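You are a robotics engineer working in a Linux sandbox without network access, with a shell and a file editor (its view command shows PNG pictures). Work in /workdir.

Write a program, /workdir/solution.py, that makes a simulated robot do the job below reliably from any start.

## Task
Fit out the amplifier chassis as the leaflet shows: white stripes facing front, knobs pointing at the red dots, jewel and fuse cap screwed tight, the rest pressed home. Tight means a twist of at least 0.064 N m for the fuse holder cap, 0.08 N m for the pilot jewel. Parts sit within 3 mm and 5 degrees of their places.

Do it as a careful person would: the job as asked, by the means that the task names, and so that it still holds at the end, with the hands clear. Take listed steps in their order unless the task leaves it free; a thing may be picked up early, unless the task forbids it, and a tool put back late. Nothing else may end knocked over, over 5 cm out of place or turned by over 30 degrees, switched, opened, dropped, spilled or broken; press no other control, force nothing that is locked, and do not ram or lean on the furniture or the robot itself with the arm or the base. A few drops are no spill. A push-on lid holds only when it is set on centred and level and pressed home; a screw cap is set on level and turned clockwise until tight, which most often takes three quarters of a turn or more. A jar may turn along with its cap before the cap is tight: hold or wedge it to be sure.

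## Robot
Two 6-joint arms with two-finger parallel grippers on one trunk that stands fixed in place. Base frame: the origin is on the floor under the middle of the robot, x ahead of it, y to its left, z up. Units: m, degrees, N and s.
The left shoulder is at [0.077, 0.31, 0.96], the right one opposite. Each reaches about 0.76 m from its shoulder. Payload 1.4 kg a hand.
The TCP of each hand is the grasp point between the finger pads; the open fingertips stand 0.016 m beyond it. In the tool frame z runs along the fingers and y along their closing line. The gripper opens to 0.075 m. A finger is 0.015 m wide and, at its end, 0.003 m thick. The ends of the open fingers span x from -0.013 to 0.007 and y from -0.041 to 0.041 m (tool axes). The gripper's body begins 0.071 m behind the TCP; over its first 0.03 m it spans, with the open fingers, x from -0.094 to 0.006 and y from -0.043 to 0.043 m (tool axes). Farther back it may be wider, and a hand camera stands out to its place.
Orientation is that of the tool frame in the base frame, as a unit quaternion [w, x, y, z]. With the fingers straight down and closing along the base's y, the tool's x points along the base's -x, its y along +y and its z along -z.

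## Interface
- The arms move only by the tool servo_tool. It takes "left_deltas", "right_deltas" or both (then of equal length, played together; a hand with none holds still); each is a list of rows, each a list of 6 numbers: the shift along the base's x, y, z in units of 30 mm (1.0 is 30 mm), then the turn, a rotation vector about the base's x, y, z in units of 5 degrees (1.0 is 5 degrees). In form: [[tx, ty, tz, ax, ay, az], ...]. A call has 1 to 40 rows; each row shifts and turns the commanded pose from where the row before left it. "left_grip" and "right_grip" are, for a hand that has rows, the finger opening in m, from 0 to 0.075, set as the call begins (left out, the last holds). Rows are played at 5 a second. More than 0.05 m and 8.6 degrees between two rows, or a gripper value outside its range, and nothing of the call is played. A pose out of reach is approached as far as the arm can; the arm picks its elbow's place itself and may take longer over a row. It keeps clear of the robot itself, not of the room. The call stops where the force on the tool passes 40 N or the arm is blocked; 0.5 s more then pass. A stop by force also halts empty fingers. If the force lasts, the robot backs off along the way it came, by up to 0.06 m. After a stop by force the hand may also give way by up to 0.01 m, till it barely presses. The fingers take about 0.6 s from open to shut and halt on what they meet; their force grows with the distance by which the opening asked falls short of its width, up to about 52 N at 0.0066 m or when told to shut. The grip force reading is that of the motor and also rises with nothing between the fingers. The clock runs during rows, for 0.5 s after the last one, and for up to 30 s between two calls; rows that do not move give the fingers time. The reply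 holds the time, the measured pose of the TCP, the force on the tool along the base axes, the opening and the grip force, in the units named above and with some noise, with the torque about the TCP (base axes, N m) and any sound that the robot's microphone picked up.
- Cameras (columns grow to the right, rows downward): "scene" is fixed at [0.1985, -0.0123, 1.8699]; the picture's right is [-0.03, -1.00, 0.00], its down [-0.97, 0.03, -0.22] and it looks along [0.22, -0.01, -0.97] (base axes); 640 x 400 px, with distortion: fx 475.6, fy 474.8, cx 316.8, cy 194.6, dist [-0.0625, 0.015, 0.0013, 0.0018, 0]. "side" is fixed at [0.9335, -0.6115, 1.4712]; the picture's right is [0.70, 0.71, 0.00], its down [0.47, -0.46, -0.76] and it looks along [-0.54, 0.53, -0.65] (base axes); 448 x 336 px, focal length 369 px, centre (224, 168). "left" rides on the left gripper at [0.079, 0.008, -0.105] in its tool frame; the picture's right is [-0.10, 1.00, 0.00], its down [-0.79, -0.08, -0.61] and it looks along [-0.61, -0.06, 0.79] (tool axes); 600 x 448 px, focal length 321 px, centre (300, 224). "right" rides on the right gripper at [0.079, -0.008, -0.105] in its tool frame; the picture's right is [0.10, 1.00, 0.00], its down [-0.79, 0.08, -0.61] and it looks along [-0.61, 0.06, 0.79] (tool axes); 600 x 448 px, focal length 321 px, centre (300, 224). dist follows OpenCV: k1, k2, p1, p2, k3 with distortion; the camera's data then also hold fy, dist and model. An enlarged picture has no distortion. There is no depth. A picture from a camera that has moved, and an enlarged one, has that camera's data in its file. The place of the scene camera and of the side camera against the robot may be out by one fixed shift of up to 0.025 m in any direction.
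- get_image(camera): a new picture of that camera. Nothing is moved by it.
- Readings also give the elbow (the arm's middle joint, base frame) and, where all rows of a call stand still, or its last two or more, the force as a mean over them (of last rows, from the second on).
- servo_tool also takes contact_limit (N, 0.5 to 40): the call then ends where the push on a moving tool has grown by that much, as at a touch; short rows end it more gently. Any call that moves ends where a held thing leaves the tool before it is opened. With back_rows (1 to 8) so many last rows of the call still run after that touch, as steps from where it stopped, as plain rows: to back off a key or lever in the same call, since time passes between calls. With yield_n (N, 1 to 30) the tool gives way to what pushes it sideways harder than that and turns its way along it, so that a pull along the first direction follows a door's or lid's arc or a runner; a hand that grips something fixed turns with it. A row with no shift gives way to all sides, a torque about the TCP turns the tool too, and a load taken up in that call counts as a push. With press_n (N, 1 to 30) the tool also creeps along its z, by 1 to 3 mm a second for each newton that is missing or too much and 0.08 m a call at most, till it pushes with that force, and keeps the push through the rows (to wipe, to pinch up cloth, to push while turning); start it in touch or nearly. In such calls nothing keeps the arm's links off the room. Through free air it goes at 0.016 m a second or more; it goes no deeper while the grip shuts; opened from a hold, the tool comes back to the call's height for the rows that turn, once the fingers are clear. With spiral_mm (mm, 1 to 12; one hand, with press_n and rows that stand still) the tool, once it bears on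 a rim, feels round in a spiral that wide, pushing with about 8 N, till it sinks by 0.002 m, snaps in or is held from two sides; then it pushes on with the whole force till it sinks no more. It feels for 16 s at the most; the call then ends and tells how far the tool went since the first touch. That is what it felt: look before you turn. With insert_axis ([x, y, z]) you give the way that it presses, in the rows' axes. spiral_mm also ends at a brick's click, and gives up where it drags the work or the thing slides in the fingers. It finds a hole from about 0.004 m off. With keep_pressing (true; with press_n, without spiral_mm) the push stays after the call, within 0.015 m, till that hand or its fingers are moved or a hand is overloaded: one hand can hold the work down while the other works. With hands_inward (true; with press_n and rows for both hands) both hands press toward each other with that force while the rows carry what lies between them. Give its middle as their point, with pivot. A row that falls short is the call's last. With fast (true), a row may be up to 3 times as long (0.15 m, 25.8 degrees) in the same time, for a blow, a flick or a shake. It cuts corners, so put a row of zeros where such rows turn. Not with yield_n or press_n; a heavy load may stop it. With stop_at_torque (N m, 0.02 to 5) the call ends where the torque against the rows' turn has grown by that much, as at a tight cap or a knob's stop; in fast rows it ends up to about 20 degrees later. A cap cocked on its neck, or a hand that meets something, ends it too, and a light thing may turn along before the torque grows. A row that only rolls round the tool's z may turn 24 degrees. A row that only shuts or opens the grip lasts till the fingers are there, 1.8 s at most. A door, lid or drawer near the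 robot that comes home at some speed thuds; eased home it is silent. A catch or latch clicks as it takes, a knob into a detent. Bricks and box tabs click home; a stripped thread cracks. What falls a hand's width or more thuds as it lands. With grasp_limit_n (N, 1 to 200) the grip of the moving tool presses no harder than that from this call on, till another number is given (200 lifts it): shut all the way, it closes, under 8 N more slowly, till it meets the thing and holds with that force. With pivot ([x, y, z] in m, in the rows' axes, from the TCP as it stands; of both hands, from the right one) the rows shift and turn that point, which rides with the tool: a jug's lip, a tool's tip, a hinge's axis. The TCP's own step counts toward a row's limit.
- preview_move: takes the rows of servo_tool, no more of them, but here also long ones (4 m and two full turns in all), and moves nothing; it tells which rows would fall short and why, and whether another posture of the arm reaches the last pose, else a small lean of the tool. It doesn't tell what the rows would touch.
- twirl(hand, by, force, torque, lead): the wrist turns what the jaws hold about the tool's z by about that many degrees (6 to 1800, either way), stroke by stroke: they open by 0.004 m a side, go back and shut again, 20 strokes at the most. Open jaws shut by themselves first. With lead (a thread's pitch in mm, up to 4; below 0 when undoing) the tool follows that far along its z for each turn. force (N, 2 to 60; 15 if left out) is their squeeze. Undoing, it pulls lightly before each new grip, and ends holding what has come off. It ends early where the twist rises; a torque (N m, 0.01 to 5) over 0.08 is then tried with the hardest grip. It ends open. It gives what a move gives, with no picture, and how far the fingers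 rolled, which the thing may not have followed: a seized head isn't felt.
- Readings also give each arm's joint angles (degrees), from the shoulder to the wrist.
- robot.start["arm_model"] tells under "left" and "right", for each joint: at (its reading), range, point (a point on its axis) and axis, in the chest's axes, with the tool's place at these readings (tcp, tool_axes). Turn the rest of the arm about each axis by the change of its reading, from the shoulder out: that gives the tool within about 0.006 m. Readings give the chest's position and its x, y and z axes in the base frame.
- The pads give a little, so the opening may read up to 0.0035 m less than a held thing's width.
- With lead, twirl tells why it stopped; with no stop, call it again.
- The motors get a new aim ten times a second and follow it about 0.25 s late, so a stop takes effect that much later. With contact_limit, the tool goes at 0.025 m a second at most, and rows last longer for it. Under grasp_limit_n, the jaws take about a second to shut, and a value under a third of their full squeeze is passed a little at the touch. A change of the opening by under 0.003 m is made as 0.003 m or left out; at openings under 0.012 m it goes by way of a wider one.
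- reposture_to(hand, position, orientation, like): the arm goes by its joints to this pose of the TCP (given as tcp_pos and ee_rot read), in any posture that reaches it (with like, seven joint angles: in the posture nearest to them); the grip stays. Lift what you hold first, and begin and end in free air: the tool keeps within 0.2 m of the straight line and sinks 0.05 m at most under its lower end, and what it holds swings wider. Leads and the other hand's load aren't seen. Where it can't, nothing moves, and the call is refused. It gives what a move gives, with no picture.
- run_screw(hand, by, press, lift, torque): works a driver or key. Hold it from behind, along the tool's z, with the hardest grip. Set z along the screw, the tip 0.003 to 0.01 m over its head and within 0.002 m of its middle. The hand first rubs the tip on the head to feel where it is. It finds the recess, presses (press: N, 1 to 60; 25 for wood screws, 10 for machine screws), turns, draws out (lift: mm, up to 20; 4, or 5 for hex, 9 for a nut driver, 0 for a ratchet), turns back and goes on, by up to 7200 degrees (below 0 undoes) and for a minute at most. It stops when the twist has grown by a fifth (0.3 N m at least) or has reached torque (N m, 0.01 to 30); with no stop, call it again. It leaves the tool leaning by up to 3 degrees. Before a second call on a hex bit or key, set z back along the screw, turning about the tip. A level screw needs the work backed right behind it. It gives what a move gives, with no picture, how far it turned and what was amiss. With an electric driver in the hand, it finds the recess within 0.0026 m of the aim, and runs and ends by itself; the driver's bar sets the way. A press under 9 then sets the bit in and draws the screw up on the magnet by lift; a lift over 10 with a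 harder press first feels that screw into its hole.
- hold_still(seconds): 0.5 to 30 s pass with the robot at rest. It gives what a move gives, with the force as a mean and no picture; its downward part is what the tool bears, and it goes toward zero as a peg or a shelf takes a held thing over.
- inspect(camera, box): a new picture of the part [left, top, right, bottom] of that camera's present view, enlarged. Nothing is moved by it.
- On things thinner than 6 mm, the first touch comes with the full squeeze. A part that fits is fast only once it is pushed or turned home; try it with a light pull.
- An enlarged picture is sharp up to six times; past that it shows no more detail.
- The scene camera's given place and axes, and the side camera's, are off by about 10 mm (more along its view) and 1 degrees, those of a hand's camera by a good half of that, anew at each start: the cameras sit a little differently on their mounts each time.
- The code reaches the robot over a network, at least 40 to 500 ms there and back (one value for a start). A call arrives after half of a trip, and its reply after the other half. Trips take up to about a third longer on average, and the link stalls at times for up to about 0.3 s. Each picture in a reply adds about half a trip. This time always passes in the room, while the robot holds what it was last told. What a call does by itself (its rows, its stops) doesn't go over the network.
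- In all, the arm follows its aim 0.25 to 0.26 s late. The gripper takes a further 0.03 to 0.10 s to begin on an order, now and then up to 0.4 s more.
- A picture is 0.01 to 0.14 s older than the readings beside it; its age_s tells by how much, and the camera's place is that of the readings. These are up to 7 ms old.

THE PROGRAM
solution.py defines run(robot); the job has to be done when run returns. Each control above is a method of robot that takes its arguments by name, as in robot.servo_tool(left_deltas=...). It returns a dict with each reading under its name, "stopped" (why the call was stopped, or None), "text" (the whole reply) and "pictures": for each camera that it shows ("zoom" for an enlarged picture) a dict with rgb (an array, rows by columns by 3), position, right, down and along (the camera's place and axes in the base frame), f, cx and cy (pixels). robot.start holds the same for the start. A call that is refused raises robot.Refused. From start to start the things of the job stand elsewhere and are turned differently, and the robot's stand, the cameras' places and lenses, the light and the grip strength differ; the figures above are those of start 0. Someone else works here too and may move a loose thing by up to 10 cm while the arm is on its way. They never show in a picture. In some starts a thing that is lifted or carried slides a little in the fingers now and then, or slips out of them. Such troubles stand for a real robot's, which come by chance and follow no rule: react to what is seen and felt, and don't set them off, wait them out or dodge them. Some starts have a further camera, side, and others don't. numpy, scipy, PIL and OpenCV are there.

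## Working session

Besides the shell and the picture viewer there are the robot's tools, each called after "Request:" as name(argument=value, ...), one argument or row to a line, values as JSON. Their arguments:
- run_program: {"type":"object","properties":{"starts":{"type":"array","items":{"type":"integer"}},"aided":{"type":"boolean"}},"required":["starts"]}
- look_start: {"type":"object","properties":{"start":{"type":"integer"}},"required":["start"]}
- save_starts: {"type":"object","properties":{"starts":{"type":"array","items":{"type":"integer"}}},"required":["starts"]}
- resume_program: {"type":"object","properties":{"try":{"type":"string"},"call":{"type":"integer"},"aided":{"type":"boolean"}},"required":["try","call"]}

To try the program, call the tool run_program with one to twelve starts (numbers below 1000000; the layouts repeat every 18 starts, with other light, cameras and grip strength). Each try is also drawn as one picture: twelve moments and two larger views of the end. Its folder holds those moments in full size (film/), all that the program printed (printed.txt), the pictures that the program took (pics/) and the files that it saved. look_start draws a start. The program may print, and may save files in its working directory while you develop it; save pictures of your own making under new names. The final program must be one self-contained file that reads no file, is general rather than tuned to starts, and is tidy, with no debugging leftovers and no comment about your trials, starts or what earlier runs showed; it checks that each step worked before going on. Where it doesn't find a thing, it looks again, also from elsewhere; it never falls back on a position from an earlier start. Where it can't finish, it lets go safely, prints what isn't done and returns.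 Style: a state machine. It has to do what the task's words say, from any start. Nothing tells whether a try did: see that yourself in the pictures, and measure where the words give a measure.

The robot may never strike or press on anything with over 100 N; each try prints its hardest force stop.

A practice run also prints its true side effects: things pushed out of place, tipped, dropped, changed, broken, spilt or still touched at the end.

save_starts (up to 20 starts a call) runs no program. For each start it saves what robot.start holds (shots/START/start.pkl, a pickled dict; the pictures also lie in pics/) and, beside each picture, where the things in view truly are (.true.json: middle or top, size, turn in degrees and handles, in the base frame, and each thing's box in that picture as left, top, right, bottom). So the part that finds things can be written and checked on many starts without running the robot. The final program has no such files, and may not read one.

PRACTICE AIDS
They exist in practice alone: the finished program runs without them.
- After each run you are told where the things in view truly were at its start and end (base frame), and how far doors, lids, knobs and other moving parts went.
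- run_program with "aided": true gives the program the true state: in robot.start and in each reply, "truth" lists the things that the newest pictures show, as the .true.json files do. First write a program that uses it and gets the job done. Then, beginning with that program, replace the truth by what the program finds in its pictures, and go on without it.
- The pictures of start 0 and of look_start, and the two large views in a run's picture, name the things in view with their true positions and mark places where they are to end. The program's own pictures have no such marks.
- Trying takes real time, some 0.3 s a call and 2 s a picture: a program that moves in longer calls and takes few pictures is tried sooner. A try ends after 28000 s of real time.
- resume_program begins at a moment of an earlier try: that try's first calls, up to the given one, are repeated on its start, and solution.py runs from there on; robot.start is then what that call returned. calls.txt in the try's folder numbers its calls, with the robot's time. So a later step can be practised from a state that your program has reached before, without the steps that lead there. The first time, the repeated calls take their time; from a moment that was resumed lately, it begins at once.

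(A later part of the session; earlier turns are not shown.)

```bash
cd /workdir && sed -n 1,260p src/70_job.py
```

```text
# ---------------------------------------------------------------------------------------------
# The job
# ---------------------------------------------------------------------------------------------

TOLERANCE = 2.8 * DEG
THREAD = 1120 * DEG  # a little more than it takes; the rest is lost as the part slips in the fingers
PATIENCE = 200  # steps for one socket


class Job:
    """The state machine: each state is a method that does one step, checks it and returns the next state."""

    def __init__(self, robot):
        self.robot, self.lettering, self.bench = robot, Lettering(), Bench()
        self.scene, self.arms = FixedCamera(robot, "scene"), [Arm(robot, side) for side in SIDES]
        self.grasps = {kind: Grasps.of(kind) for kind in COUNTS}
        self.setbacks = (Trouble, robot.Refused, ValueError, LookupError, cv2.error)  # the last: a search with nothing to go on
        self.calibrated = False
        self.plan = None
        self.hold = None  # set while fingers are at a part
        self.unseen = None  # places that are yet to be searched for a lost part

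    @property
    def socket(self):
        """The socket that is next in the leaflet."""
        return next((socket for socket in self.bench.sockets if not socket.done), None)

    def run(self):
        state, socket, steps = self.calibrate, None, 0
        while self.socket and steps < PATIENCE:
            steps, socket = steps + 1 if self.socket is socket else 0, self.socket
            trace(f"== {state.__name__} {socket.kind.name} #{self.robot.n} t={self.robot.t:.0f}")  #DEV
            try:
                state = state()
            except self.setbacks as trouble:  #DEV
                trace(f"!! {type(trouble).__name__} {trouble} #{self.robot.n}", "" if isinstance(trouble, Trouble) else __import__("traceback").format_exc())  #DEV
                state, steps = self.recover, steps + 3  #DEV
            except self.setbacks:
                state, steps = self.recover, steps + 3
        self.finish()

    # Moving and looking

    def other(self, arm):
        return self.arms[1 - self.arms.index(arm)]

    def obstacles(self, arm):
        return self.bench.solids() + self.other(arm).solids()

    def park(self, arm):
        if not arm.parked:
            arm.move(arm.rest, self.obstacles(arm))
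            arm.regain()

    def park_both(self):
        """Parks both arms; if one is in the other's way, that one goes first."""
        for arm in self.arms:
            with suppress(Trouble):
                self.park(arm)
        for arm in self.arms:
            self.park(arm)

    def reach(self, arm, tool, opening):
        """Brings the fingers to a little way before a pose."""
        self.park(self.other(arm))
        arm.move(arm.model.motor_angles(tool @ shift(z=-STANDOFF)), self.obstacles(arm), opening=opening)

    def vantage(self, arms, points, toward, distances=(.2, .36)):
        """Takes one of these arms to where its camera sees the points, if possible from the direction `toward`."""
        target, solids = points.mean(0), self.bench.solids()
        for farther in (0, .15):
            options = []
            for arm in arms:
                q, eyes = arm.outlooks(target, np.add(distances, farther), solids + self.other(arm).solids(.07), count=12000)
                costs = length(unit(eyes - target) - toward) ** 2 + .08 * np.abs(q - arm.q).max(1)
                balls = self.other(arm).balls(self.other(arm).q)
                for index in np.argsort(costs)[:60]:
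                    options.append((costs[index] + 1.5 * hidden(points, eyes[index], solids, balls).mean(), arm, q[index]))
            trace("  vantage", len(options), round(min([9] + [option[0] for option in options]), 2))  #DEV
            for _, arm, q in sorted(options, key=lambda option: option[0])[:20:4]:
                with suppress(Trouble):
                    arm.move(q, self.obstacles(arm))
                    return arm
        raise Trouble("no place to look from")

    def take_bearings(self, arm):
        """Corrects an arm's model by the lettering, as far as its camera sees that."""
        view = arm.camera.shoot(self.lettering.points)
        before = arm.tool  #DEV
        arm.sight(view, self.lettering.refine(view, (.005, .02), False))
        trace(f"  bearings {arm.side} {len(arm.model.sightings)}", (gap(before, arm.tool) / np.repeat([MM, DEG], 3)).round(1))  #DEV

    def picture(self, camera, view):
        balls = [carry_balls(arm.tool, np.vstack([finger_balls(arm.width), KNUCKLES])) if arm.camera is camera
                 else arm.balls(arm.q) for arm in self.arms]
        return Picture(view, camera.white, np.vstack(balls))

    def close_up(self, camera, kind, pose):
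        return self.picture(camera, camera.shoot(np.vstack([solid.corners(.012) for solid in kind.solids(pose)])))

    def study(self, part, camera):
        """Fits a loose part anew with one more close picture; tells where that one alone has it, if anywhere."""
        kind, picture = part.kind, self.close_up(camera, part.kind, part.pose)
        part.pictures = part.pictures[-1:] + [picture]
        match = self.bench.refit(part, part.pictures)
        record("refit", kind, part.pose, match, part.pictures)  #DEV
        seen = fit(kind, match.pose, np.diag([1.5 * MM] * 3 + [1.5 * DEG] * 3), [picture], self.bench.solids(part), rounds=3)
        record("seen", kind, match.pose, seen, [picture])  #DEV
        if plausible(seen):
            part.pose = match.pose
            return seen.pose
        if seen.share > .4:
            self.bench.doubt(part)
        return part.pose

    def study_held(self, *observers):
        """Corrects the hold by what the camera of that hand, and perhaps that of the other, shows of the part.

        If that agrees poorly, the part may have slid down between the fingers, and is sought lower too.
        """
        hold, kind, solids = self.hold, self.hold.part.kind, self.bench.solids(self.hold.part)
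        hold.centre()
        spread = np.diag([3 * MM, .6 * MM, 3 * MM, 1.5 * DEG, 5 * DEG, 1.5 * DEG]) @ np.kron(np.eye(2), hold.arm.tool[:3, :3].T)
        if kind is KNOB:
            spread = np.vstack([spread, np.r_[0, 0, 0, 3 * DEG * hold.pose[:3, 2]]])
        options = []
        for slid in (0, HOVER / 2, HOVER):
            pictures = [self.close_up(arm.camera, kind, shift(z=-slid) @ hold.pose) for arm in (hold.arm, *observers)]
            match = fit(kind, shift(z=-slid) @ hold.pose, spread, pictures, solids, colour=30, rounds=5)
            record("held", kind, hold.pose, match, pictures, spread=spread, tool=hold.arm.tool, solids=solids)  #DEV
            options.append((match.edges - .04 * bool(slid), match, pictures))
            if options[0][0] > .16 or self.socket.holds(hold.pose):
                break
        _, match, pictures = max(options, key=lambda option: option[0])
        if sharp(match):
            hold.tool = invert(match.pose) @ hold.arm.tool
            if kind is SHIELD and not self.socket.holds(match.pose) and wrong_way_round(match.pose, pictures, solids):
                hold.tool = invert(kind.flipped(match.pose)) @ hold.arm.tool
                raise Trouble("the shield is held upside down")

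    def study_stripe(self):
        """Corrects the hold by a small turn, if the camera of that hand shows the stripe a little off."""
        hold, kind, solids = self.hold, self.hold.part.kind, self.bench.solids(self.hold.part)
        picture = self.close_up(hold.arm.camera, kind, hold.pose)
        match = fit(kind, hold.pose, np.diag([2 * MM] * 3 + [1.5 * DEG] * 2 + [0]), [picture], solids, colour=30, rounds=5)
        record("stripe", kind, hold.pose, match, [picture], solids=solids)  #DEV
        stripe = stripe_turn(kind, match.pose, picture, solids)
        if sharp(match) and stripe and abs(stripe) < 12 * DEG:
            hold.tool = turn(2, -stripe) @ hold.tool

    def release(self):
        self.hold.let_go(self.bench.solids(self.hold.part))
        self.hold = None

    def grip_in_socket(self, angle, force=200):
        """Takes hold of the part in the socket to turn it by an angle; tells how much of that one stroke does."""
        part = self.socket.part
        hold, stroke = plan_stroke(self.arms, self.grasps[part.kind], part, angle, self.bench)
        trace(f"  stroke {stroke / DEG:.0f} of {angle / DEG:.0f} {hold.arm.side} slant {np.degrees(np.arccos(-hold.tool[2, 2])):.0f}", (hold.tool[:3, 3] / MM).round())  #DEV
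        self.reach(hold.arm, part.pose @ hold.tool, hold.opening(part.pose, self.bench.solids(part)))
        self.hold = hold
        hold.close_in(part.pose, force)
        return stroke

    def calibrate_arm(self, arm):
        """Looks at the lettering from postures that differ as much as they can."""
        middle, visited = np.array([-.03, 0, 0]), []
        while len(arm.model.sightings) < 9:
            if len(visited) > 15:
                raise Trouble("a hand's camera does not find the chassis")
            count = len(arm.model.sightings)
            solids = [LEAFLET.moved(shift(x=-.02)), Solid.box((-300, -700, -58), (250, 700, 65 if count else 90))]
            q, eyes = arm.outlooks(middle, (.18, .36) if count else (.27, .36), solids, (12 * DEG, 24 * DEG) if count else (5 * DEG, 12 * DEG))
            steepness = unit(eyes - middle)[:, 2]
            apart = np.array([length((q - other) * (1, 1, 1, 1, 1, .6)) for other in visited or [arm.rest]])
            if count:
                merits = np.minimum(apart.min(0), .05 + .3 * count) - .25 * apart[-1] - (steepness < .35)
            else:
                merits = np.minimum(apart.min(0), .4) + 2 * steepness - .2 * np.abs(q[:, 4:]).sum(1)
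            visited.append(q[np.argmax(merits)])
            arm.move(visited[-1], solids)
            before = arm.tool  #DEV
            view = arm.camera.shoot(self.lettering.points) if count else arm.camera.take(arm.camera.whole.centre, 1.05)
            found = self.lettering.refine(view, (.015, .05)) if count else None
            arm.sight(view, found or self.lettering.locate(view, .3, np.arange(-8, 9, 4) * DEG, [.92, 1, 1.08], (.03, .1)))
            trace(f"  cal {arm.side} {len(arm.model.sightings)}", (visited[-1] / DEG).round(), (gap(before, arm.tool) / np.repeat([MM, DEG], 3)).round(1))  #DEV
        arm.move(arm.rest, solids)

    # The states

    def calibrate(self):
        """Ties the scene camera and both arms to the chassis."""
        for arm in self.arms:
            arm.follow([arm.rest])
        if not self.scene.register(self.lettering):
            raise Trouble("the scene camera does not find the chassis")
        base = self.scene.robot_base()
        for arm in self.arms:
            arm.model = ArmModel(base @ arm.origin, arm.model.nominal_mount)
            self.calibrate_arm(arm)
            base[:3, 3] += (arm.model.base - arm.model.nominal_base)[:3, 3]
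        self.calibrated = True
        return self.survey

    def survey(self):
        """Sees from above where the loose parts are now."""
        self.park_both()
        view = self.scene.map(TRAY, (-.3, -.62), (.16, .62), 1000)
        drift = self.lettering.drift(view)
        if drift is not None:
            self.scene.pose, view = invert(drift) @ self.scene.pose, view.at(invert(drift) @ view.pose)
            for known in (self.bench, *(arm.model for arm in self.arms)):
                known.reframe(invert(drift))
        picture = self.picture(self.scene, view)
        self.bench.find_trays(picture)
        self.bench.update(picture)
        self.bench.find_clutter(picture)
        return self.inspect if self.socket.part else self.choose

    def choose(self):
        """Plans how to bring a part to the socket."""
        kind = self.socket.kind
        for part in self.bench.loose(kind):
            if part.pose is not None and not part.pictures and self.study(part, self.scene) is None:
                return self.survey
        parts = [part for part in self.bench.loose(kind) if part.pose is not None]
        if not parts or any(part.handled for part in self.bench.lost(kind)):
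            return self.look_around
        for part in parts:
            if self.socket.holds(part.pose):
                self.socket.take(part, part.pose)
                return self.inspect
        self.plan = plan_carry(self.arms, self.grasps[kind], parts, self.socket, self.bench)
        return self.pick if self.plan and self.plan.cost < RISKY else self.drag

    def look_around(self):
        """Seeks a lost part with a hand's camera, first in the places that the scene camera does not see."""
        if self.unseen is None or not len(self.unseen):
            first, self.unseen = self.unseen is None, self.bench.places()
            self.bench.ghosts = self.bench.ghosts if first else []
            view = self.scene.outline()
            blind = hidden(self.unseen, view.eye, self.bench.solids()) | ~view.shows(self.scene.raw_pixels(self.unseen), 8)
            self.unseen = self.unseen[blind] if first and blind.any() else self.unseen
        near = length(self.unseen[:, None] - self.unseen) < .09
        near = near[np.argmax(near.sum(1))]
        points, self.unseen = self.unseen[near], self.unseen[~near]
        self.park_both()
        arm = self.vantage(self.arms, points, UP, (.25, .42))
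        picture = self.picture(arm.camera, arm.camera.take(arm.camera.whole.centre, 1.05))
        view = picture.view
        self.unseen = self.unseen[~view.shows(view.project(self.unseen), 40) | (length(self.unseen - view.eye) > .45)
                                  | hidden(self.unseen, view.eye, self.bench.solids(), picture.balls)]
        for part in self.bench.lost(self.socket.kind):
            match = self.bench.search(part, picture)
            record("search", part.kind, None, match, [picture])  #DEV
            if match:
                part.moved(match.pose)
                self.study(part, arm.camera)
        return self.choose
```

```bash
cd /workdir && sed -n 261,500p src/70_job.py
```

```text
    def drag(self):
        """Pulls a part that the fingers can hardly get round out of its corner, if a closer look shows no better way."""
        kind = self.socket.kind
        part = self.plan.hold.part if self.plan else next(part for part in self.bench.loose(kind) if part.pose is not None)
        if len(part.pictures) < 2:
            self.study(part, self.vantage(self.arms, kind.middle(part.pose)[None] + UP * 1.2 * kind.radius, UP).camera)
            return self.choose
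        drag = plan_drag(self.arms, self.grasps[kind], part, self.bench)
        if self.plan and (not drag or drag[0] > self.plan.cost):
            return self.pick
        if not drag:
            self.bench.doubt(part)
            return self.survey
        _, arm, tool, pull = drag
        self.reach(arm, tool, 0)
        try:
            slack = arm.approach(tool, tool[:3, 2], (.036, .023, .011, 0))
            arm.settle(tool)
            arm.glide(shift(*pull) @ tool, .03, slack)
        finally:
            part.moved(None)
            arm.glide(arm.tool @ shift(z=-STANDOFF))
        return self.survey

    def pick(self):
        """Takes the part up, if a look from the hand shows it to be where the plan has it."""
        hold = self.plan.hold
        arm, part, planned = hold.arm, hold.part, hold.part.pose
        opening = hold.opening(planned, self.bench.solids(part))
        self.reach(arm, planned @ hold.tool, opening)
        pose = self.study(part, arm.camera)
        if pose is None:
            return self.survey
        change = gap(planned @ hold.tool, part.pose @ hold.tool)
        if length(change[:3]) > 5 * MM or length(change[3:]) > 7 * DEG:
            return self.choose
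        self.hold = hold
        part.moved(part.pose)
        hold.close_in(pose)
        x, _, z = (invert(pose @ hold.tool) @ arm.tool)[:3, 3]
        hold.tool = hold.tool @ shift(x, 0, z)
        part.taken_from, part.pose, part.failures, self.unseen = part.pose, None, [], None
        if not hold.lift(LIFT):
            part.moved(part.taken_from)
            raise Trouble("the part stayed behind")
        return self.seat if self.plan.direct else self.put_down

    def put_down(self):
        """Sets the part down, to take it anew."""
        hold, target = self.hold, self.plan.target
        rim = lowered(hold.part.kind, target, self.bench.floors)
        hold.carry_to(shift(z=LIFT) @ target, self.obstacles(hold.arm))
        hold.part.moved(target)
        if rim[2, 3] > target[2, 3] + 3 * MM:
            hold.feel(rim, OFFSETS[0])
            hold.sink(target)
        else:
            hold.arm.approach(target @ hold.tool, -UP, (.02, .011, .004, 0, -.002))
        self.release()
        return self.survey

    def seat(self):
        """Puts the part into its socket, under the eye of the other hand."""
        hold, socket, seat = self.hold, self.socket, self.plan.target
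        arm, hover = hold.arm, shift(z=socket.rim - socket.free + HOVER)
        hold.carry_to(hover @ seat, self.obstacles(arm))
        side = unit(arm.tool[:3, 1] * (1, 1, 0))
        side *= np.sign(side @ (self.other(arm).model.base - seat)[:3, 3])
        points = carry(hold.pose, [(0, 0, z) for z in np.linspace(0, socket.kind.length, 6)])
        observer = self.vantage([self.other(arm)], points, unit(side + .45 * UP), (.22, .42))
        self.take_bearings(observer)
        for offsets in OFFSETS:
            self.study_held(observer)
            seat = plan_release(hold, socket, self.bench.solids())
            if seat is None:
                raise Trouble("the part can't go in as it is held")
            arm.move(hold.angles(hover @ seat), self.obstacles(arm), hold.load)
            hold.feel(shift(z=socket.rim - socket.free) @ seat, offsets)
            trace("  felt", (hold.pose[:3, 3] - seat[:3, 3] * (1, 1, 0)).round(4) / MM)  #DEV
            if hold.pose[2, 3] < socket.rim + MM and np.hypot(*(hold.pose - seat)[:2, 3]) < 5 * MM:
                hold.sink(seat)
            self.study_held(observer)
            if socket.holds(hold.pose):
                break
            if not hold.lift(socket.rim + HOVER - hold.pose[2, 3]):
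                return self.leave
        else:
            raise Trouble("the part does not go in")
        socket.take(hold.part, hold.pose)
        aligned = socket.kind is not KNOB or abs(heading(hold.pose)) < 8 * DEG
        if socket.kind in (*STRIPES, *THREADED, FUSE) or hold.slant > 60 * DEG or not aligned:
            self.release()
        return self.inspect if socket.kind in STRIPES else self.screw if socket.kind in THREADED else self.fasten

    def leave(self):
        """Lets go of a part that is stuck at the socket or has slipped out there, to see what became of it."""
        self.socket.take(self.hold.part, self.hold.pose)
        self.hold.part.failures.append(self.hold.arm.tool)
        self.release()
        return self.survey

    def inspect(self):
        """Looks from the front how the part sits in its socket."""
        socket, part, kind = self.socket, self.socket.part, self.socket.kind
        points = carry(socket.pose(socket.home), [(-kind.radius - MM, 0, z) for z in np.linspace(.012, min(kind.length, .035), 3)])
        arm = self.vantage(self.arms, points, unit(np.array([-1, 0, 2 if kind is KNOB else .7])))
        self.take_bearings(arm)
        picture, solids = self.close_up(arm.camera, kind, part.pose), self.bench.solids(part)
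        spread = np.diag([.3 * MM, .3 * MM, 2.5 * MM, 1.5 * DEG, 1.5 * DEG, 8 * DEG if kind is KNOB else 0])
        spread[3:5, :3] = np.cross(spread[3:5, 3:], UP * kind.length / 2)  # it tilts about its foot
        match = fit(kind, part.pose, spread, [picture], solids, colour=30, rounds=5)
        record("seated", kind, part.pose, match, [picture], solids=solids)  #DEV
        if part.failures:
            on_rim = socket.pose(socket.rim) @ turn(2, heading(part.pose))
            on_rim = fit(kind, on_rim, np.diag([4 * MM, 4 * MM, MM, DEG, DEG, 0]), [picture], solids, colour=30, rounds=5)
            record("on rim", kind, part.pose, on_rim, [picture], solids=solids)  #DEV
            match = on_rim if on_rim.edges > match.edges + .04 else match
        if len(part.failures) > (3 if sharp(match) and socket.holds(match.pose) else 0):
            socket.part, socket.fast, part.failures = None, False, []
            part.moved(match.pose if sharp(match) else None)
            return self.survey
        angle = heading(match.pose) if kind is KNOB else 0
        if kind in STRIPES:
            stripe = stripe_turn(kind, match.pose, picture, solids)
            angle = 140 * DEG if stripe is None else wrap(heading(match.pose) + stripe)
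        trace(f"  angle {angle / DEG:.1f}")  #DEV
        part.pose = socket.pose((match.pose[2, 3] + socket.home) / 2) @ turn(2, angle)
        socket.fast &= match.pose[2, 3] < socket.home + (1.5 if kind in THREADED else 2.2) * MM
        socket.angle, last = angle, socket.angle
        if socket.fast and (abs(angle) < TOLERANCE or kind is not CAPACITOR or abs(angle - last) < .5 * DEG):
            return self.tick_off
        return self.screw if kind in THREADED else self.fasten

    def fasten(self):
        """Turns the part to face the right way or, if it was seen to need little of that, also presses it home."""
        socket, part = self.socket, self.socket.part
        angle = -heading(part.pose) if socket.kind in KEYED else 0
        stroke = angle if self.hold else self.grip_in_socket(angle)
        self.hold.twist(stroke)
        if abs(angle - stroke) < DEG and (socket.kind is KNOB or socket.kind in STRIPES and abs(angle) < 8 * DEG):
            study = self.study_held if socket.kind is KNOB else self.study_stripe
            study()  # the part may have rolled as the fingers shut
            part.pose = part.pose @ turn(2, heading(self.hold.pose) - heading(part.pose))
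            angle = stroke = -heading(part.pose)
            trace(f"  held off {angle / DEG:.1f}")  #DEV
            self.hold.twist(stroke)
        if socket.kind is FUSE:
            self.hold.press([12])
            socket.fast = True
        elif not socket.fast and abs(angle) < 8 * DEG and abs(angle - stroke) < DEG:
            socket.fast = self.hold.press() or self.hold.stays_put()
            if not socket.fast:
                part.failures.append(self.hold.arm.tool)
        self.release()
        return self.tick_off if socket.fast and socket.kind not in (*KEYED, FUSE) else self.inspect

    def screw(self):
        """Turns the part clockwise, stroke by stroke, down its whole thread and on till it stands the twist."""
        socket, pose = self.socket, self.socket.part.pose
        stroke = self.grip_in_socket(-THREAD, SCREW_GRIP)
        hold, at, tries = self.hold, 0, 0
        while not socket.fast and tries < 4:
            if at or socket.screwed >= THREAD:
                hold.arm.grip(hold.opening(pose, self.bench.solids(hold.part)))
                hold.swing(pose, at, 0)
                hold.arm.grip(0, SCREW_GRIP)
            if not hold.gripping:
                raise Trouble("the fingers missed the part")
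            if socket.screwed < THREAD:
                at = max(stroke, socket.screwed - THREAD - DEG)
                hold.swing(pose, 0, at, 2)
                socket.screwed -= at
            else:
                socket.fast, tries = hold.resists(pose, stroke), tries + 1
                at = stroke / 2 + wrap(heading(hold.pose) - heading(pose) - stroke / 2)
            trace(f"    screwed {socket.screwed / DEG:.0f} M", hold.arm.reply[hold.arm.side + "_wrist_torque"], (hold.pose[:3, 3] - pose[:3, 3]).round(4) / MM)  #DEV
        if not socket.fast:
            hold.part.failures.append(hold.arm.tool)
        self.release()
        return self.inspect

    def tick_off(self):
        self.socket.done, self.bench.ghosts, self.unseen = True, [], None
        return self.survey

    def recover(self):
        """Gets the hands clear after a step has gone wrong; a part that is still held is put down."""
        hold = self.hold
        if not self.calibrated:
            return self.calibrate
        if hold:
            with suppress(Trouble):
                self.park(self.other(hold.arm))
        if hold and hold.part.pose is None:
            socket = self.socket
            x, y, z = socket.kind.middle(hold.pose) - UP * socket.kind.length / 2
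            over = np.hypot(x - socket.x, y - socket.y) < .02
            if hold.loaded and (hold.lift(max(.025, over * (socket.rim + HOVER - z))) or not over):
                target = plan_release(hold, None, self.bench.solids())
                self.plan = Plan(hold, hold.part.taken_from if target is None else target)
                return self.put_down
            if over:
                return self.leave
        if hold:
            self.release()
        for arm in self.arms:
            if not arm.route(arm.rest, self.obstacles(arm)):
                arm.glide(shift(z=.03) @ arm.tool)
        return self.survey

    def finish(self):
        """Leaves the hands empty and clear, and tells what is not done."""
        state = self.recover
        for _ in range(6):
            try:
                state = state()
                if state not in (self.recover, self.put_down, self.leave):
                    self.park_both()
                    break
            except self.setbacks:
                state = self.recover
        if self.hold:
            with suppress(self.setbacks):
                self.hold.arm.play([np.r_[-.01 * UP, 0, 0, 0]] * 40, contact_limit=8)
            with suppress(self.setbacks):
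                self.release()
        undone = [socket.kind.name for socket in self.bench.sockets if not socket.done or abs(socket.angle) > 5 * DEG]
        print("Not done: " + ", ".join(undone) if undone else "The chassis is fitted out.")


def run(robot):
    Job(robot).run()
```

```bash
cd /workdir && sed -n 1,120p src/55_bench.py && cat src/30_room.py
```

```text
# ---------------------------------------------------------------------------------------------
# The bench: where everything is
# ---------------------------------------------------------------------------------------------

# Where a part's foot is when it stands in a hole of the left or the right tray, in that tray's frame.
TRAY_HOLES = {
    RECTIFIER: [(0, x, y, 5) for x in (94, 14) for y in (-45, 45)],
    POWER: [(0, x, y, 5) for x in (94, 14) for y in (-45, 45)],
    CAPACITOR: [(0, x, y, 6) for x in (94, 14) for y in (-45, 45)],
    PREAMP: [(0, -75.5, y, 10) for y in (-60, 0, 60)],
    FUSE: [(1, -25.4, 60, 5)],
    BULB: [(1, -25.4, -20, 7)],
}
COUNTS = {CAPACITOR: 1, RECTIFIER: 1, POWER: 2, SHIELD: 3, JEWEL: 1, KNOB: 3, CAP: 1, PREAMP: 3, BULB: 1, FUSE: 1}


@dataclass(eq=False)
class Part:
    """One part, with the close pictures that show it where it is and the tool poses that failed to take it.

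    It has no pose while it is carried or lost.
    """
    kind: Kind
    pose: np.ndarray = None
    taken_from: np.ndarray = None
    pictures: list = field(default_factory=list)
    failures: list = field(default_factory=list)

    @property
    def handled(self):
        return self.taken_from is not None

    @property
    def solids(self):
        return [] if self.pose is None else self.kind.solids(self.pose)

    def moved(self, pose):
        self.pose, self.pictures = pose, []


@dataclass(eq=False)
class Socket:
    """Where a part goes, and how high its foot is on the rim, surely inside, free to be let go, and home.

    It is `fast` once the part has snapped in or has been screwed tight, and `done` once that has been checked.
    `screwed` is how far the part has been screwed in, and `angle` how far it was last seen turned from its place.
    """
    kind: Kind
    x: float
    y: float
    rim: float
    inside: float
    free: float
    home: float
    part: Part = None
    fast: bool = False
    done: bool = False
    screwed: float = 0.0
    angle: float = 0.0

    def pose(self, height):
        return shift(self.x, self.y, height)

    def holds(self, pose):
        """Whether a part at that pose is in the socket."""
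        return upright(pose) and pose[2, 3] < self.inside and np.hypot(*pose[:2, 3] - (self.x, self.y)) < 3 * MM

    def take(self, part, pose):
        self.part, self.screwed, part.failures = part, 0.0, []
        part.moved(self.pose(self.home + MM) @ turn(2, heading(pose)))


def leaflet():
    """The sockets in the order of the leaflet."""
    steps = [
        (RECTIFIER, OCTAL_SOCKETS[:1], 12.5, 8, 2, 1),
        (POWER, OCTAL_SOCKETS[1:3], 12.5, 8, 2, 1),
        (PREAMP, NOVAL_SOCKETS, 9, 6, 3, 2),
        (SHIELD, NOVAL_SOCKETS, 56, 30, 3, 1),
        (BULB, [PILOT], 10, 6, 2, 1),
        (FUSE, [FUSE_HOLDER], 10, 3, -4, -12),
        (CAPACITOR, OCTAL_SOCKETS[3:], 12.5, 9, 2, 1),
        (JEWEL, [PILOT], 10, 7.8, 7, 4),
        (CAP, [FUSE_HOLDER], 10, 7.8, 7, 4),
        (KNOB, SHAFTS, 13.5, 9, 4, 3),
    ]
    return [Socket(kind, *MM * np.array([*place, *heights])) for kind, places, *heights in steps for place in places]


def plausible(match):
    """Whether a match is good enough to tell that a part is there."""
    return match.share > .3 and match.edges > .08 and match.edges + .3 * match.colours > .2


def sharp(match):
    """Whether a match is good enough to place a part that is known to be there."""
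    return match.share > .15 and match.edges > .11


class Bench:
    def __init__(self):
        self.trays = [shift(-.097, .305 * side, TABLE) for side in SIDES.values()]
        self.parts = [Part(kind) for kind, count in COUNTS.items() for _ in range(count)]
        self.sockets = leaflet()
        self.clutter = []
        self.ghosts = []  # kinds and poses of parts that a closer look did not bear out
        self.mistaken = False  # whether there is a new one of these
        self.first = None  # the first picture from above
        self.changed = None  # where the latest one differs from that, or shows nothing

    def loose(self, kind=None):
        """The parts, or those of one kind, that are in no socket."""
        seated = [socket.part for socket in self.sockets]
        return [part for part in self.parts if part not in seated and kind in (None, part.kind)]

    def lost(self, kind=None):
        """Those of them that have no pose; first the ones that have been in a hand."""
        return sorted((part for part in self.loose(kind) if part.pose is None), key=lambda part: not part.handled)

    @property
# ---------------------------------------------------------------------------------------------
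# What stands in the arms' way
# ---------------------------------------------------------------------------------------------

TABLE, TRAY = -58 * MM, -42 * MM


@dataclass
class Solid:
    """A box, widened all round its own z by a radius; a cylinder is such a box without width."""
    pose: np.ndarray
    half: np.ndarray
    radius: float = 0.0

    @classmethod
    def box(cls, low, high, pose=np.eye(4)):
        low, high = np.array(low) * MM, np.array(high) * MM
        return cls(pose @ shift(*(low + high) / 2), (high - low) / 2)

    @classmethod
    def cylinder(cls, pose, radius, foot, top):
        return cls(pose @ shift(z=(foot + top) / 2), np.array([0, 0, (top - foot) / 2]), radius)

    def moved(self, motion):
        return Solid(motion @ self.pose, self.half, self.radius)

    def distance(self, points):
        x, y, z = np.moveaxis(np.abs((points - self.pose[:3, 3]) @ self.pose[:3, :3]) - self.half, -1, 0)
        side = np.hypot(np.maximum(x, 0), np.maximum(y, 0)) + np.minimum(np.maximum(x, y), 0) - self.radius
        return np.hypot(np.maximum(side, 0), np.maximum(z, 0)) + np.minimum(np.maximum(side, z), 0)

    def corners(self, margin=0.0):
        signs = np.array([(x, y, z) for x in (-1, 1) for y in (-1, 1) for z in (-1, 1)])
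        rim = (self.radius + margin) * np.c_[np.cos(np.arange(12) * 30 * DEG), np.sin(np.arange(12) * 30 * DEG), np.zeros(12)]
        return carry(self.pose, ((signs * (self.half + (0, 0, margin)))[:, None] + rim).reshape(-1, 3))

    def top(self):
        return carry(self.pose, self.half * [(1, 1, 1), (1, -1, 1), (-1, -1, 1), (-1, 1, 1)])

    def bounds(self):
        axes = np.abs(self.pose[:3, :3])
        reach = axes @ self.half + self.radius * np.hypot(axes[:, 0], axes[:, 1])
        return self.pose[:3, 3] - reach, self.pose[:3, 3] + reach


def clearance(balls, solids, horizon=.02):
    """The least distance, up to the horizon, between each set of balls (x, y, z, radius) and the solids."""
    flat = balls.reshape(-1, 4)
    least = np.full(len(flat), float(horizon))
    if len(flat):
        low, high = (flat[:, :3] - flat[:, 3:] - horizon).T.copy(), (flat[:, :3] + flat[:, 3:] + horizon).T.copy()
        lowest, highest = low.min(1), high.max(1)
        for solid in solids:
            start, end = solid.bounds()
            if (lowest < end).all() and (highest > start).all():
                near = np.flatnonzero((low[2] < end[2]) & (low[1] < end[1]) & (high[1] > start[1])
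                                      & (low[0] < end[0]) & (high[0] > start[0]))
                least[near] = np.minimum(least[near], solid.distance(flat[near, :3]) - flat[near, 3])
    return least.reshape(balls.shape[:-1]).min(-1, initial=horizon)


def carry_balls(poses, balls):
    centres = carry(poses, balls[..., :3])
    return np.concatenate([centres, np.broadcast_to(balls[..., 3:], centres.shape[:-1] + (1,))], -1)


# Balls that fill a finger (y from its pad outwards) and the rest of the hand, in the tool's frame.
FINGER = MM * np.array([(x, radius, z, radius) for z, radius, row in [
    (14.5, 1.5, (5.5, 1, -3.5)), (11, 2, (5, -7)), (7, 2.5, (4.5, -3, -10)), (-1, 3.5, (3.5, -7, -17)),
    (-11, 5, (2, -12, -25)), (-23, 7, (0, -17, -34)), (-38, 11, (-4, -26, -48)), (-55, 14, (-7, -32, -57, -82)),
] for x in row])
KNUCKLES = MM * np.array([(x, y, -73, 19) for x in (-9, -34, -59, -83) for y in (-26, 0, 26)])
BODY = np.vstack([KNUCKLES, MM * np.array([
    (-44, 0, -105, 35), (-44, 0, -135, 35), (-44, 0, -166, 44), (5, 0, -122, 15), (30, 0, -125, 15),
    (56, 0, -128, 15), (88, 0, -128, 26), (80, 0, -112, 21)])])
FINGERTIP = 16 * MM


def finger_balls(opening):
    finger = FINGER + np.multiply.outer(opening, [(0, .5, 0, 0)])
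    return np.concatenate([finger, finger * (1, -1, 1, 1)], -2)


def arm_balls(base, q):
    """Balls along the upper arm, the forearm and the wrist."""
    _, upper, fore, pitch, *_ = link_frames(q)
    rows = [(upper, (.09, .18), .06), (fore, (0, .06, .12, .18), .055), (pitch, (0, .06), .05)]
    return np.concatenate([carry_balls(base @ link, np.array([(0, 0, z, radius) for z in heights]))
                           for link, heights, radius in rows], -2)


# The chassis: where its sockets are, how high they stand and how wide they are.
OCTAL_SOCKETS = [(60, 50), (60, -12), (60, -74), (-12, 125)]
NOVAL_SOCKETS = [(-2, 20), (-2, -43), (-2, -106)]
SHAFTS = [(-62, -12), (-62, -74), (-62, -136)]
PILOT, FUSE_HOLDER = (-62, 75), (-68, 150)
TABLE_TOP = Solid.box((-275, -700, -200), (250, 700, -58))
PLATE = Solid.box((-100, -180, -58), (100, 180, 0))
LEAFLET = Solid.box((0, -215, 0), (100, 215, 400), shift(.128, 0, TABLE) @ turn(1, 15 * DEG))
FITTINGS = [Solid.box((27, 93, 0), (97, 173, 62)), Solid.box((33, -174, 0), (91, -117, 50))] + [
    Solid.cylinder(shift(x * MM, y * MM), radius * MM, 0, height * MM) for places, radius, height in [
        (OCTAL_SOCKETS, 17, 12.5), (NOVAL_SOCKETS, 11.2, 9), (SHAFTS, 4, 14), ([PILOT], 8, 10), ([FUSE_HOLDER], 7, 10),
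    ] for x, y in places]
CHASSIS = [TABLE_TOP, PLATE, LEAFLET] + FITTINGS
# The beam that carries the arms, in the robot's frame, with the room that the robot keeps from it.
BEAM = Solid.box((-100, -430, 760), (180, 430, 875))
```

```bash
cd /workdir && cat src/40_parts.py && cat dev/ed.py && cat dev/build.py && cat dev/mock.py | head -80
```

```text
# ---------------------------------------------------------------------------------------------
# The parts: what they look like. A part's frame has its origin in the middle of its foot and z
# along its axis; its stripe faces -x, and a knob points along x.
# ---------------------------------------------------------------------------------------------

# Colours against that of the top plate, as logarithms: brightness, red over green and green over
# blue, each with its spread; last, the share of the pixels that show the surroundings instead.
MATERIALS = {
    "table": ((-.27, .15, .25), (.11, .04, .05), 0),
    "shaded table": ((-.55, .19, .32), (.22, .05, .06), 0),
    "tray": ((-.35, -.16, -.16), (.11, .04, .035), .1),
    "shaded tray": ((-.6, -.18, -.16), (.2, .04, .04), 0),
    "plate": ((-.1, 0, .01), (.18, .025, .03), 0),
    "red plug": ((-.67, .97, .06), (.22, .17, .06), 0),
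    "black": ((-1.45, -.02, -.02), (.35, .1, .1), .1),
    "brown": ((-.9, .46, .28), (.35, .11, .13), .1),
    "blue": ((-.9, -.45, -.56), (.3, .14, .15), .1),
    "red": ((-.95, 1.2, -.07), (.3, .35, .07), .1),
    "wine": ((-1.15, .72, -.04), (.35, .2, .07), .1),
    "glossy wine": ((-.7, .45, -.04), (.55, .35, .07), .2),
    "white": ((-.03, 0, -.04), (.2, .035, .04), .1),
    "silver": ((-.1, -.01, -.04), (.3, .06, .08), .3),
    "chrome": ((-.7, .06, .05), (.5, .1, .14), .4),
    "anode": ((-.95, .03, .02), (.35, .05, .06), .15),
    "glass": ((-1, .08, .12), (.35, .1, .14), .4),
}
GROUND = {"table": .3, "shaded table": .2, "tray": .2, "shaded tray": .15}
NAMES = list(MATERIALS)
CIRCLE = np.exp(2j * np.pi * np.arange(32) / 32)


def polygon(half, step=3.0):
    """Points round a polygon, as complex numbers, from the corners of its left half."""
    corners = [complex(x, y) for x, y in half] + [complex(x, -y) for x, y in reversed(half)]
    return np.concatenate([np.linspace(a, b, int(np.ceil(abs(b - a) / step)), endpoint=False)
                           for a, b in zip(corners, corners[1:] + corners[:1])])


def loft(*rows, section=CIRCLE, step=3.0):
    """Faces and edges of a body; each row (height, radius, material) in millimetres ends one band.

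    A face is its middle, its normal times its area, and its material. An edge is its middle, its
    span, the normals on its two sides, whether it always shows, and its material.
    """
    rings, materials, seams = [(rows[0][0], 0)], [], []
    for z, radius, material in [*rows, (rows[-1][0], 0, rows[-1][2])]:
        count = int(np.ceil(np.hypot(z - rings[-1][0], radius - rings[-1][1]) / step))
        rings += list(np.linspace(rings[-1], (z, radius), count + 1)[1:])
        materials += [NAMES.index(material.rstrip("|"))] * count
        seams += [material] * count
    heights, radii = np.array(rings).T[..., None]
    here = MM * np.stack(np.broadcast_arrays(radii * section.real, radii * section.imag, heights), -1)
    beside = np.roll(here, -1, 1)
    areas = np.cross(beside[1:] - here[:-1], here[1:] - beside[:-1]) / 2
    normals = unit(areas)
    materials = np.broadcast_to(np.array(materials)[:, None, None], areas.shape[:2] + (1,))
    faces = np.concatenate([(here[1:] + here[:-1] + beside[1:] + beside[:-1]) / 4, areas, materials], -1)
    edges = []
    seams = (np.array(seams[1:]) != np.array(seams[:-1]))[:, None, None]
    for start, end, one, other, seam, material in [
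            (here[:-1], here[1:], normals, np.roll(normals, 1, 1), False, materials),
            (here[1:-1], beside[1:-1], normals[1:], normals[:-1], seams, materials[1:])]:
        sharp = seam | ((one * other).sum(-1, keepdims=True) < .8)
        edges.append(np.concatenate([(start + end) / 2, end - start, one, other, sharp, material], -1).reshape(-1, 14))
    edges = np.vstack(edges)
    return faces.reshape(-1, 7), edges[edges[:, 13] != NAMES.index("anode")]


def disc(z, radius):
    """A thin mica disc in a tube: only its rim shows."""
    return np.zeros((0, 7)), loft((z, radius, "white"), (z + .1, 0, "white"), step=99)[1]


class Kind:
    """A kind of part, in millimetres.

    `bodies` are what it looks like, `bulk` and `opaque` cylinders (foot, top, radius) that it fills and
    that can't be seen through, `mark` its most telling material and where that is, and `holds` the
    heights at which it can be gripped, with its width there.
    """

    def __init__(self, name, bodies, bulk, opaque, mark, holds):
        self.name, self.mark, self.holds = name, mark, MM * np.array(holds)
        self.faces, self.edges = (np.vstack(arrays) for arrays in zip(*bodies))
        self.length, self.radius = MM * bulk[-1][1], MM * max(radius for *_, radius in bulk)
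        self.bulk, self.opaque = ([Solid.cylinder(np.eye(4), MM * radius, MM * foot, MM * top) for foot, top, radius in rows]
                                  for rows in (bulk, opaque))
        self.profile = MM * np.array([(z, radius) for foot, top, radius in bulk
                                      for z in np.linspace(foot, top, 2 + int(top - foot) // 4)])

    def solids(self, pose):
        return [solid.moved(pose) for solid in self.bulk]

    @property
    def balls(self):
        """Balls that fill the part."""
        heights = np.linspace(.6 * self.radius, self.length - .6 * self.radius, 1 + int(self.length / self.radius))
        return np.array([(0, 0, z, 1.15 * self.radius) for z in heights])

    def middle(self, pose):
        return carry(pose, (0, 0, self.length / 2))

    def flipped(self, pose):
        return pose @ shift(z=self.length) @ turn(1, np.pi)


RECTIFIER = Kind("rectifier tube", [
    loft((0, 4.2, "black"), (11, 4.2, "black"), (11, 15.8, "brown"), (33, 15.8, "brown"), (33, 14.3, "brown"),
         (47, 18.4, "glass"), (93, 18.4, "glass"), (102.5, 15, "chrome"), (107.5, 8, "chrome"), (109, 0, "chrome")),
    loft((46, 8, "anode"), (88, 8, "anode")), disc(45, 15.5), disc(89.3, 15.5),
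], [(0, 11, 4.2), (11, 43, 16), (43, 99, 18.5), (99, 109, 13)], [(11, 33, 15.8), (46, 88, 7), (93, 102, 15)], ("brown", 22),
    [(22, 31.6), (58, 36.8), (70, 36.8), (83, 36.8)])
POWER = Kind("power tube", [
    loft((0, 4.2, "black"), (11, 4.2, "black"), (11, 15.8, "black"), (33, 15.8, "black"), (33, 14.2, "black"),
         (73.5, 14.2, "glass"), (83.5, 11.5, "chrome"), (88, 6, "chrome"), (89, 0, "chrome")),
    loft((46, 6.5, "anode"), (69, 6.5, "anode")), disc(45, 12), disc(69.7, 12),
], [(0, 11, 4.2), (11, 33, 16), (33, 80, 14.3), (80, 89, 10)], [(11, 33, 15.8), (46, 69, 6), (73.5, 83, 12)], ("black", 22),
    [(23, 31.6), (48, 28.4), (57, 28.4), (66, 28.4)])
PREAMP = Kind("preamp tube", [
    loft((7, 8.5, "glass"), (9, 10.3, "glass"), (45, 10.3, "glass"), (51, 8, "chrome"), (54.3, 1.5, "chrome"),
         (57, 1.2, "glass")),
    loft((19.5, 4.8, "anode"), (37.5, 4.8, "anode")), disc(18.7, 8.5), disc(38.3, 8.5),
], [(0, 7, 4), (7, 50, 10.4), (50, 57, 4)], [(19.5, 37.5, 4.5), (45, 51, 8.5)], ("anode", 28.5),
    [(20, 20.6), (29, 20.6), (38, 20.6)])
SHIELD = Kind("tube shield", [
    loft((.2, 12, "anode"), (0, 13.4, "silver"), (8, 13.4, "silver"), (11, 13.4, "silver|"), (60.5, 13.4, "silver"),
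         (62, 13.2, "silver|"), (62, 5, "silver"), (62, 0, "chrome")),
], [(0, 62, 13.5)], [(0, 62, 13.4)], ("silver", 31), [(12, 26.8), (26, 26.8), (40, 26.8), (52, 26.8)])
CAPACITOR = Kind("can capacitor", [
    loft((0, 4.2, "black"), (10, 4.2, "black"), (10, 17.4, "blue"), (77.8, 17.4, "blue"), (80, 15.7, "blue"),
         (80, 13.5, "blue"), (80, 0, "white")),
], [(0, 10, 4.2), (10, 80, 17.5)], [(10, 79, 17.2)], ("blue", 45), [(36, 34.8), (52, 34.8), (68, 34.8)])
BULB = Kind("pilot bulb", [
    loft((0, 4.5, "chrome"), (9, 4.5, "chrome"), (9, 6, "white"), (20, 6, "white"), (24, 4.4, "white"), (26, 1.5, "white")),
], [(0, 9, 4.5), (9, 26, 6)], [(9, 22, 5.5)], ("white", 18), [(15, 12), (17.5, 12), (20, 12)])
FUSE = Kind("mains fuse", [
    loft((0, 3.1, "chrome"), (6, 3.1, "chrome"), (26.5, 3.1, "glass"), (32, 3.1, "chrome")),
], [(0, 32, 3.1)], [(26, 32, 3)], ("chrome", 29), [(16, 6.2), (23, 6.2), (26.5, 6.2), (29.5, 6.2)])
CAP = Kind("fuse holder cap", [
    loft((0, 9.7, "black"), (18.7, 9.7, "black"), (20, 8.6, "black")),
], [(0, 20, 9.5)], [(0, 19, 9.3)], ("black", 10), [(10, 19), (14, 19)])
JEWEL = Kind("pilot jewel", [
    loft((.2, 9, "black"), (0, 11.8, "chrome"), (12, 11.8, "chrome"), (12, 10.3, "chrome"), (24, 10.3, "red"),
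         (29.5, 7.7, "red"), (31.5, 4, "red"), (32, 0, "red")),
], [(0, 12, 12), (12, 32, 10.3)], [(0, 12, 11.8), (12, 26, 9.5)], ("red", 21), [(8, 23.6), (11, 23.6), (20, 20.6)])
KNOB = Kind("pointer knob", [
    loft((0, 3, "black"), (0, 10.5, "wine"), (4, 10.5, "wine"), (4, 7, "wine"), (10.5, 7, "wine")),
    loft((5, 1, "wine"), (17.4, 1, "wine"), (17.4, 0, "glossy wine"), section=polygon([(18.7, .8), (0, 5.9), (-13.8, 4.7)])),
    loft((17.6, 1, "white"), (17.7, 1, "white"), section=polygon([(18.7, .85), (1, .85)])),
], [(0, 6.5, 10.5), (6.5, 18, 7)], [(0, 4, 10.5), (4, 10, 6.5), (10, 17, 4)], ("wine", 11), [(12, 14), (14, 14), (16, 14)])
TRAY_KIND = Kind("tray", [loft((15.9, 1, "tray"), (16, 1, "tray"), section=polygon([(137.5, 92.5), (-137.5, 92.5)], 8), step=.1)],
                 [(0, 16, 1)], [], ("tray", 16), [])

KNOB.bulk.append(Solid.box((-13.8, -5, 5), (18.7, 5, 17.6)))  # its pointer

# The heights between which a part's white stripe runs, and how far that is from its axis.
STRIPES = {RECTIFIER: (15, 30, 16.4), POWER: (15, 30, 16.4), CAPACITOR: (18, 68, 18)}
STRIPE_WIDTH = 4 * MM
THREADED = (CAP, JEWEL)
KEYED = (*STRIPES, KNOB)
SMALL = (BULB, FUSE, CAP, JEWEL, KNOB)
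# The length of a knob's pointer, and how far its middle is from the axis.
POINTER_LENGTH, POINTER_MIDDLE = 33 * MM, 2.45 * MM
# How a knob can rest: on either side, on its foot, on its head, on its tail, or on its tail and its skirt.
KNOB_STANCES = np.concatenate([turn(0, np.array([108, -108, 0, 180]) * DEG), turn(1, np.array([-90, -56]) * DEG)])
KINDS = {kind.name: kind for kind in (CAPACITOR, RECTIFIER, POWER, SHIELD, JEWEL, KNOB, PREAMP, CAP, BULB, FUSE)}  #DEV


def edit(p,*pairs):
    p='/workdir/'+p; s=open(p).read()
    for a,b in pairs:
        assert s.count(a)==1,(p,a,s.count(a)); s=s.replace(a,b)
    open(p,'w').write(s)
def between(p,a,b,new):
    p='/workdir/'+p; s=open(p).read(); i=s.index(a); j=s.index(b,i+1) if b else len(s); open(p,'w').write(s[:i]+new+s[j:])
"""build.py [main.py] : concatenates src/ (+ dev logging unless 'final') into solution.py and dev/sol.py"""
import sys,glob,base64,zlib,textwrap,re,numpy as np
def source():
    s=''.join(open(f).read() for f in sorted(glob.glob('/workdir/src/*.py')))
    ink=np.load('/workdir/dev/ink_b.npy')>.45
    b=base64.b64encode(zlib.compress(np.packbits(ink).tobytes(),9)).decode()
    s=s.replace('@@LETTERING@@','\n'.join(textwrap.wrap(b,116)))
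    for m in set(re.findall(r'@@(\w+)@@',s)): s=s.replace(f'@@{m}@@',open(f'/workdir/dev/{m}.txt').read().strip())
    return s
if __name__=='__main__':
    s=source(); open('/workdir/dev/sol.py','w').write(s)
    if sys.argv[1:]==['final']:
        s=''.join(l for l in s.splitlines(True) if '#DEV' not in l)
        s=re.sub(r'\n{4,}','\n\n\n',s); open('/workdir/solution.py','w').write(s.rstrip()+'\n')
    elif sys.argv[1:]:
        for f in sys.argv[1:]: s+='\n'+open('/workdir/dev/'+f).read()
        open('/workdir/solution.py','w').write(s)
    print(len(s.splitlines()),'lines')
"kinematic dry run of the job: no vision, perfect arm"
from data import *
import sol, traceback, collections
from multiprocessing import Pool
from scipy.spatial.transform import Rotation as Rot
cv2.setNumThreads(1)
from f4 import small
sol.STIFFNESS=sol.STIFFNESS*30
BN=pickle.load(open('bench.pkl','rb')); S0=pickle.load(open('/workdir/shots/0/start.pkl','rb'))
class Mock:
    class Refused(Exception): pass
    def __init__(s):
        s.start=S0; s.n=0; s.t=0; s.w={k:.075 for k in SIDES}; s.aim={}; s.turned=0
        for k in SIDES:
            w,*v=S0[k+'_ee_rot']; s.aim[k]=frame(Rot.from_quat([*v,w]).as_matrix(),S0[k+'_tcp_pos'])
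    def reply(s,text='',stopped=None):
        s.n+=1; r=dict(text=text,stopped=stopped,t=s.t)
        for k in SIDES:
            x=Rot.from_matrix(s.aim[k][:3,:3]).as_quat(); r[k+'_ee_rot']=[x[3],*x[:3]]; r[k+'_tcp_pos']=s.aim[k][:3,3]; r[k+'_grip_width']=s.w[k]; r[k+'_joint angles']=[0]*7; r[k+'_wrist_torque']=[0,0,0]
        return r
    def servo_tool(s,**o):
        stop=None
        for k in SIDES:
            if k+'_deltas' in o:
                rows=np.array(o[k+'_deltas'])*Arm.ROW; m=3 if o.get('fast') else 1
                assert len(rows)<=40 and length(rows[:,:3]).max()<.05*m and length(rows[:,3:]).max()<8.6*DEG*m
                for r in rows: s.aim[k]=advance(s.aim[k],r)
                s.t+=.2*len(rows)+.7
                q=inverse(invert(shift(.06,.3*SIDES[k],.96))@s.aim[k])
                if joint_room(q)<-1*DEG and not o.get('fast'): sol.trace('!! limit',k,(q/DEG).round())
                if k+'_grip' in o: s.w[k]=o[k+'_grip'] or (s.job.hold.width-.001 if s.job.hold else 0); s.t+=.5
                if 'stop_at_torque' in o:
                    stop='torque'
                    for r in rows[::-1]: s.aim[k]=advance(s.aim[k],-r)
        return s.reply('heard: snap' if o.get('fast') else '',stop)
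    def reposture_to(s,**o): return s.reply()
    def inspect(s,camera,box):
        s.t+=.2; p=dict(S0['pictures'][camera])
        if camera in SIDES:
            a=s.job.arms[list(SIDES).index(camera)]; T=s.aim[camera]@a.model.nominal_mount
            p.update(position=T[:3,3],right=T[:3,0],down=T[:3,1],along=T[:3,2])
        r=s.reply(); r['pictures']=dict(zoom=p); return r
def one(n):
    sol.print=lambda *a:None
    s=survey(n); R=Mock(); J=R.job=Job(R); B=J.bench; log=[]; sol.trace=lambda *a:log.append(' '.join(map(str,a))); rng=np.random.default_rng(n)
    true=shift(-.585,-s['yc'],-.797)
    J.scene.pose=true@J.scene.whole.pose; J.scene.register=lambda L:True; J.scene.map=lambda *a:s['table']
    for c in (J.scene,*[a.camera for a in J.arms]): c.whites=[s['white']]
    J.lettering.refine=lambda v,*a:(v.pose,np.eye(6)*1e-8,30); J.lettering.locate=J.lettering.refine; J.lettering.drift=lambda v:None
    B.trays=BN[n]['trays']; B.parts=[Part(KINDS[k],p) for k,p in BN[n]['parts']]; B.find_clutter(Picture(small(s['table'],.625),s['white']))
    B.find_trays=B.find_clutter=lambda p:None; mem={}
    def update(p):
        for part in B.loose():
            if part.pose is None and part in mem: part.moved(mem.pop(part))
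    B.update=update
    pd=sol.plan_drag
    def drag(arms,g,part,b):
        r=pd(arms,g,part,b)
        if r: mem[part]=shift(*r[3]*.92)@part.pose
        return r
    sol.plan_drag=drag
    good=lambda p:Match(p,1,.5,.5,1)
    sol.fit=lambda kind,g,*a,**k:good(g); B.refit=lambda part,pics:good(part.pose); B.search=lambda *a:None
    seen={}
    def st(kind,pose,*a):
        if J.socket not in seen: seen[J.socket]=1; a=rng.uniform(-3.1,3.1); return wrap(a-heading(pose)) if abs(a)<1.2 else None
        seen[J.socket]+=1; return 0 if seen[J.socket]>2 else rng.uniform(-1,1)
    sol.stripe_turn=st; sol.wrong_way_round=lambda *a:False
    t0=time.process_time()
    try: J.run()
    except Exception: log.append('!!'+traceback.format_exc()[-500:])
    sol.plan_drag=pd
    T=collections.Counter(); last=None
    for l in log:
        if l.startswith('=='):
            t=float(l.split('t=')[1])
            if last: T[last[0]]+=t-last[1]
            last=l.split()[1],t
    out=[]; cur=''
    for l in log:
```

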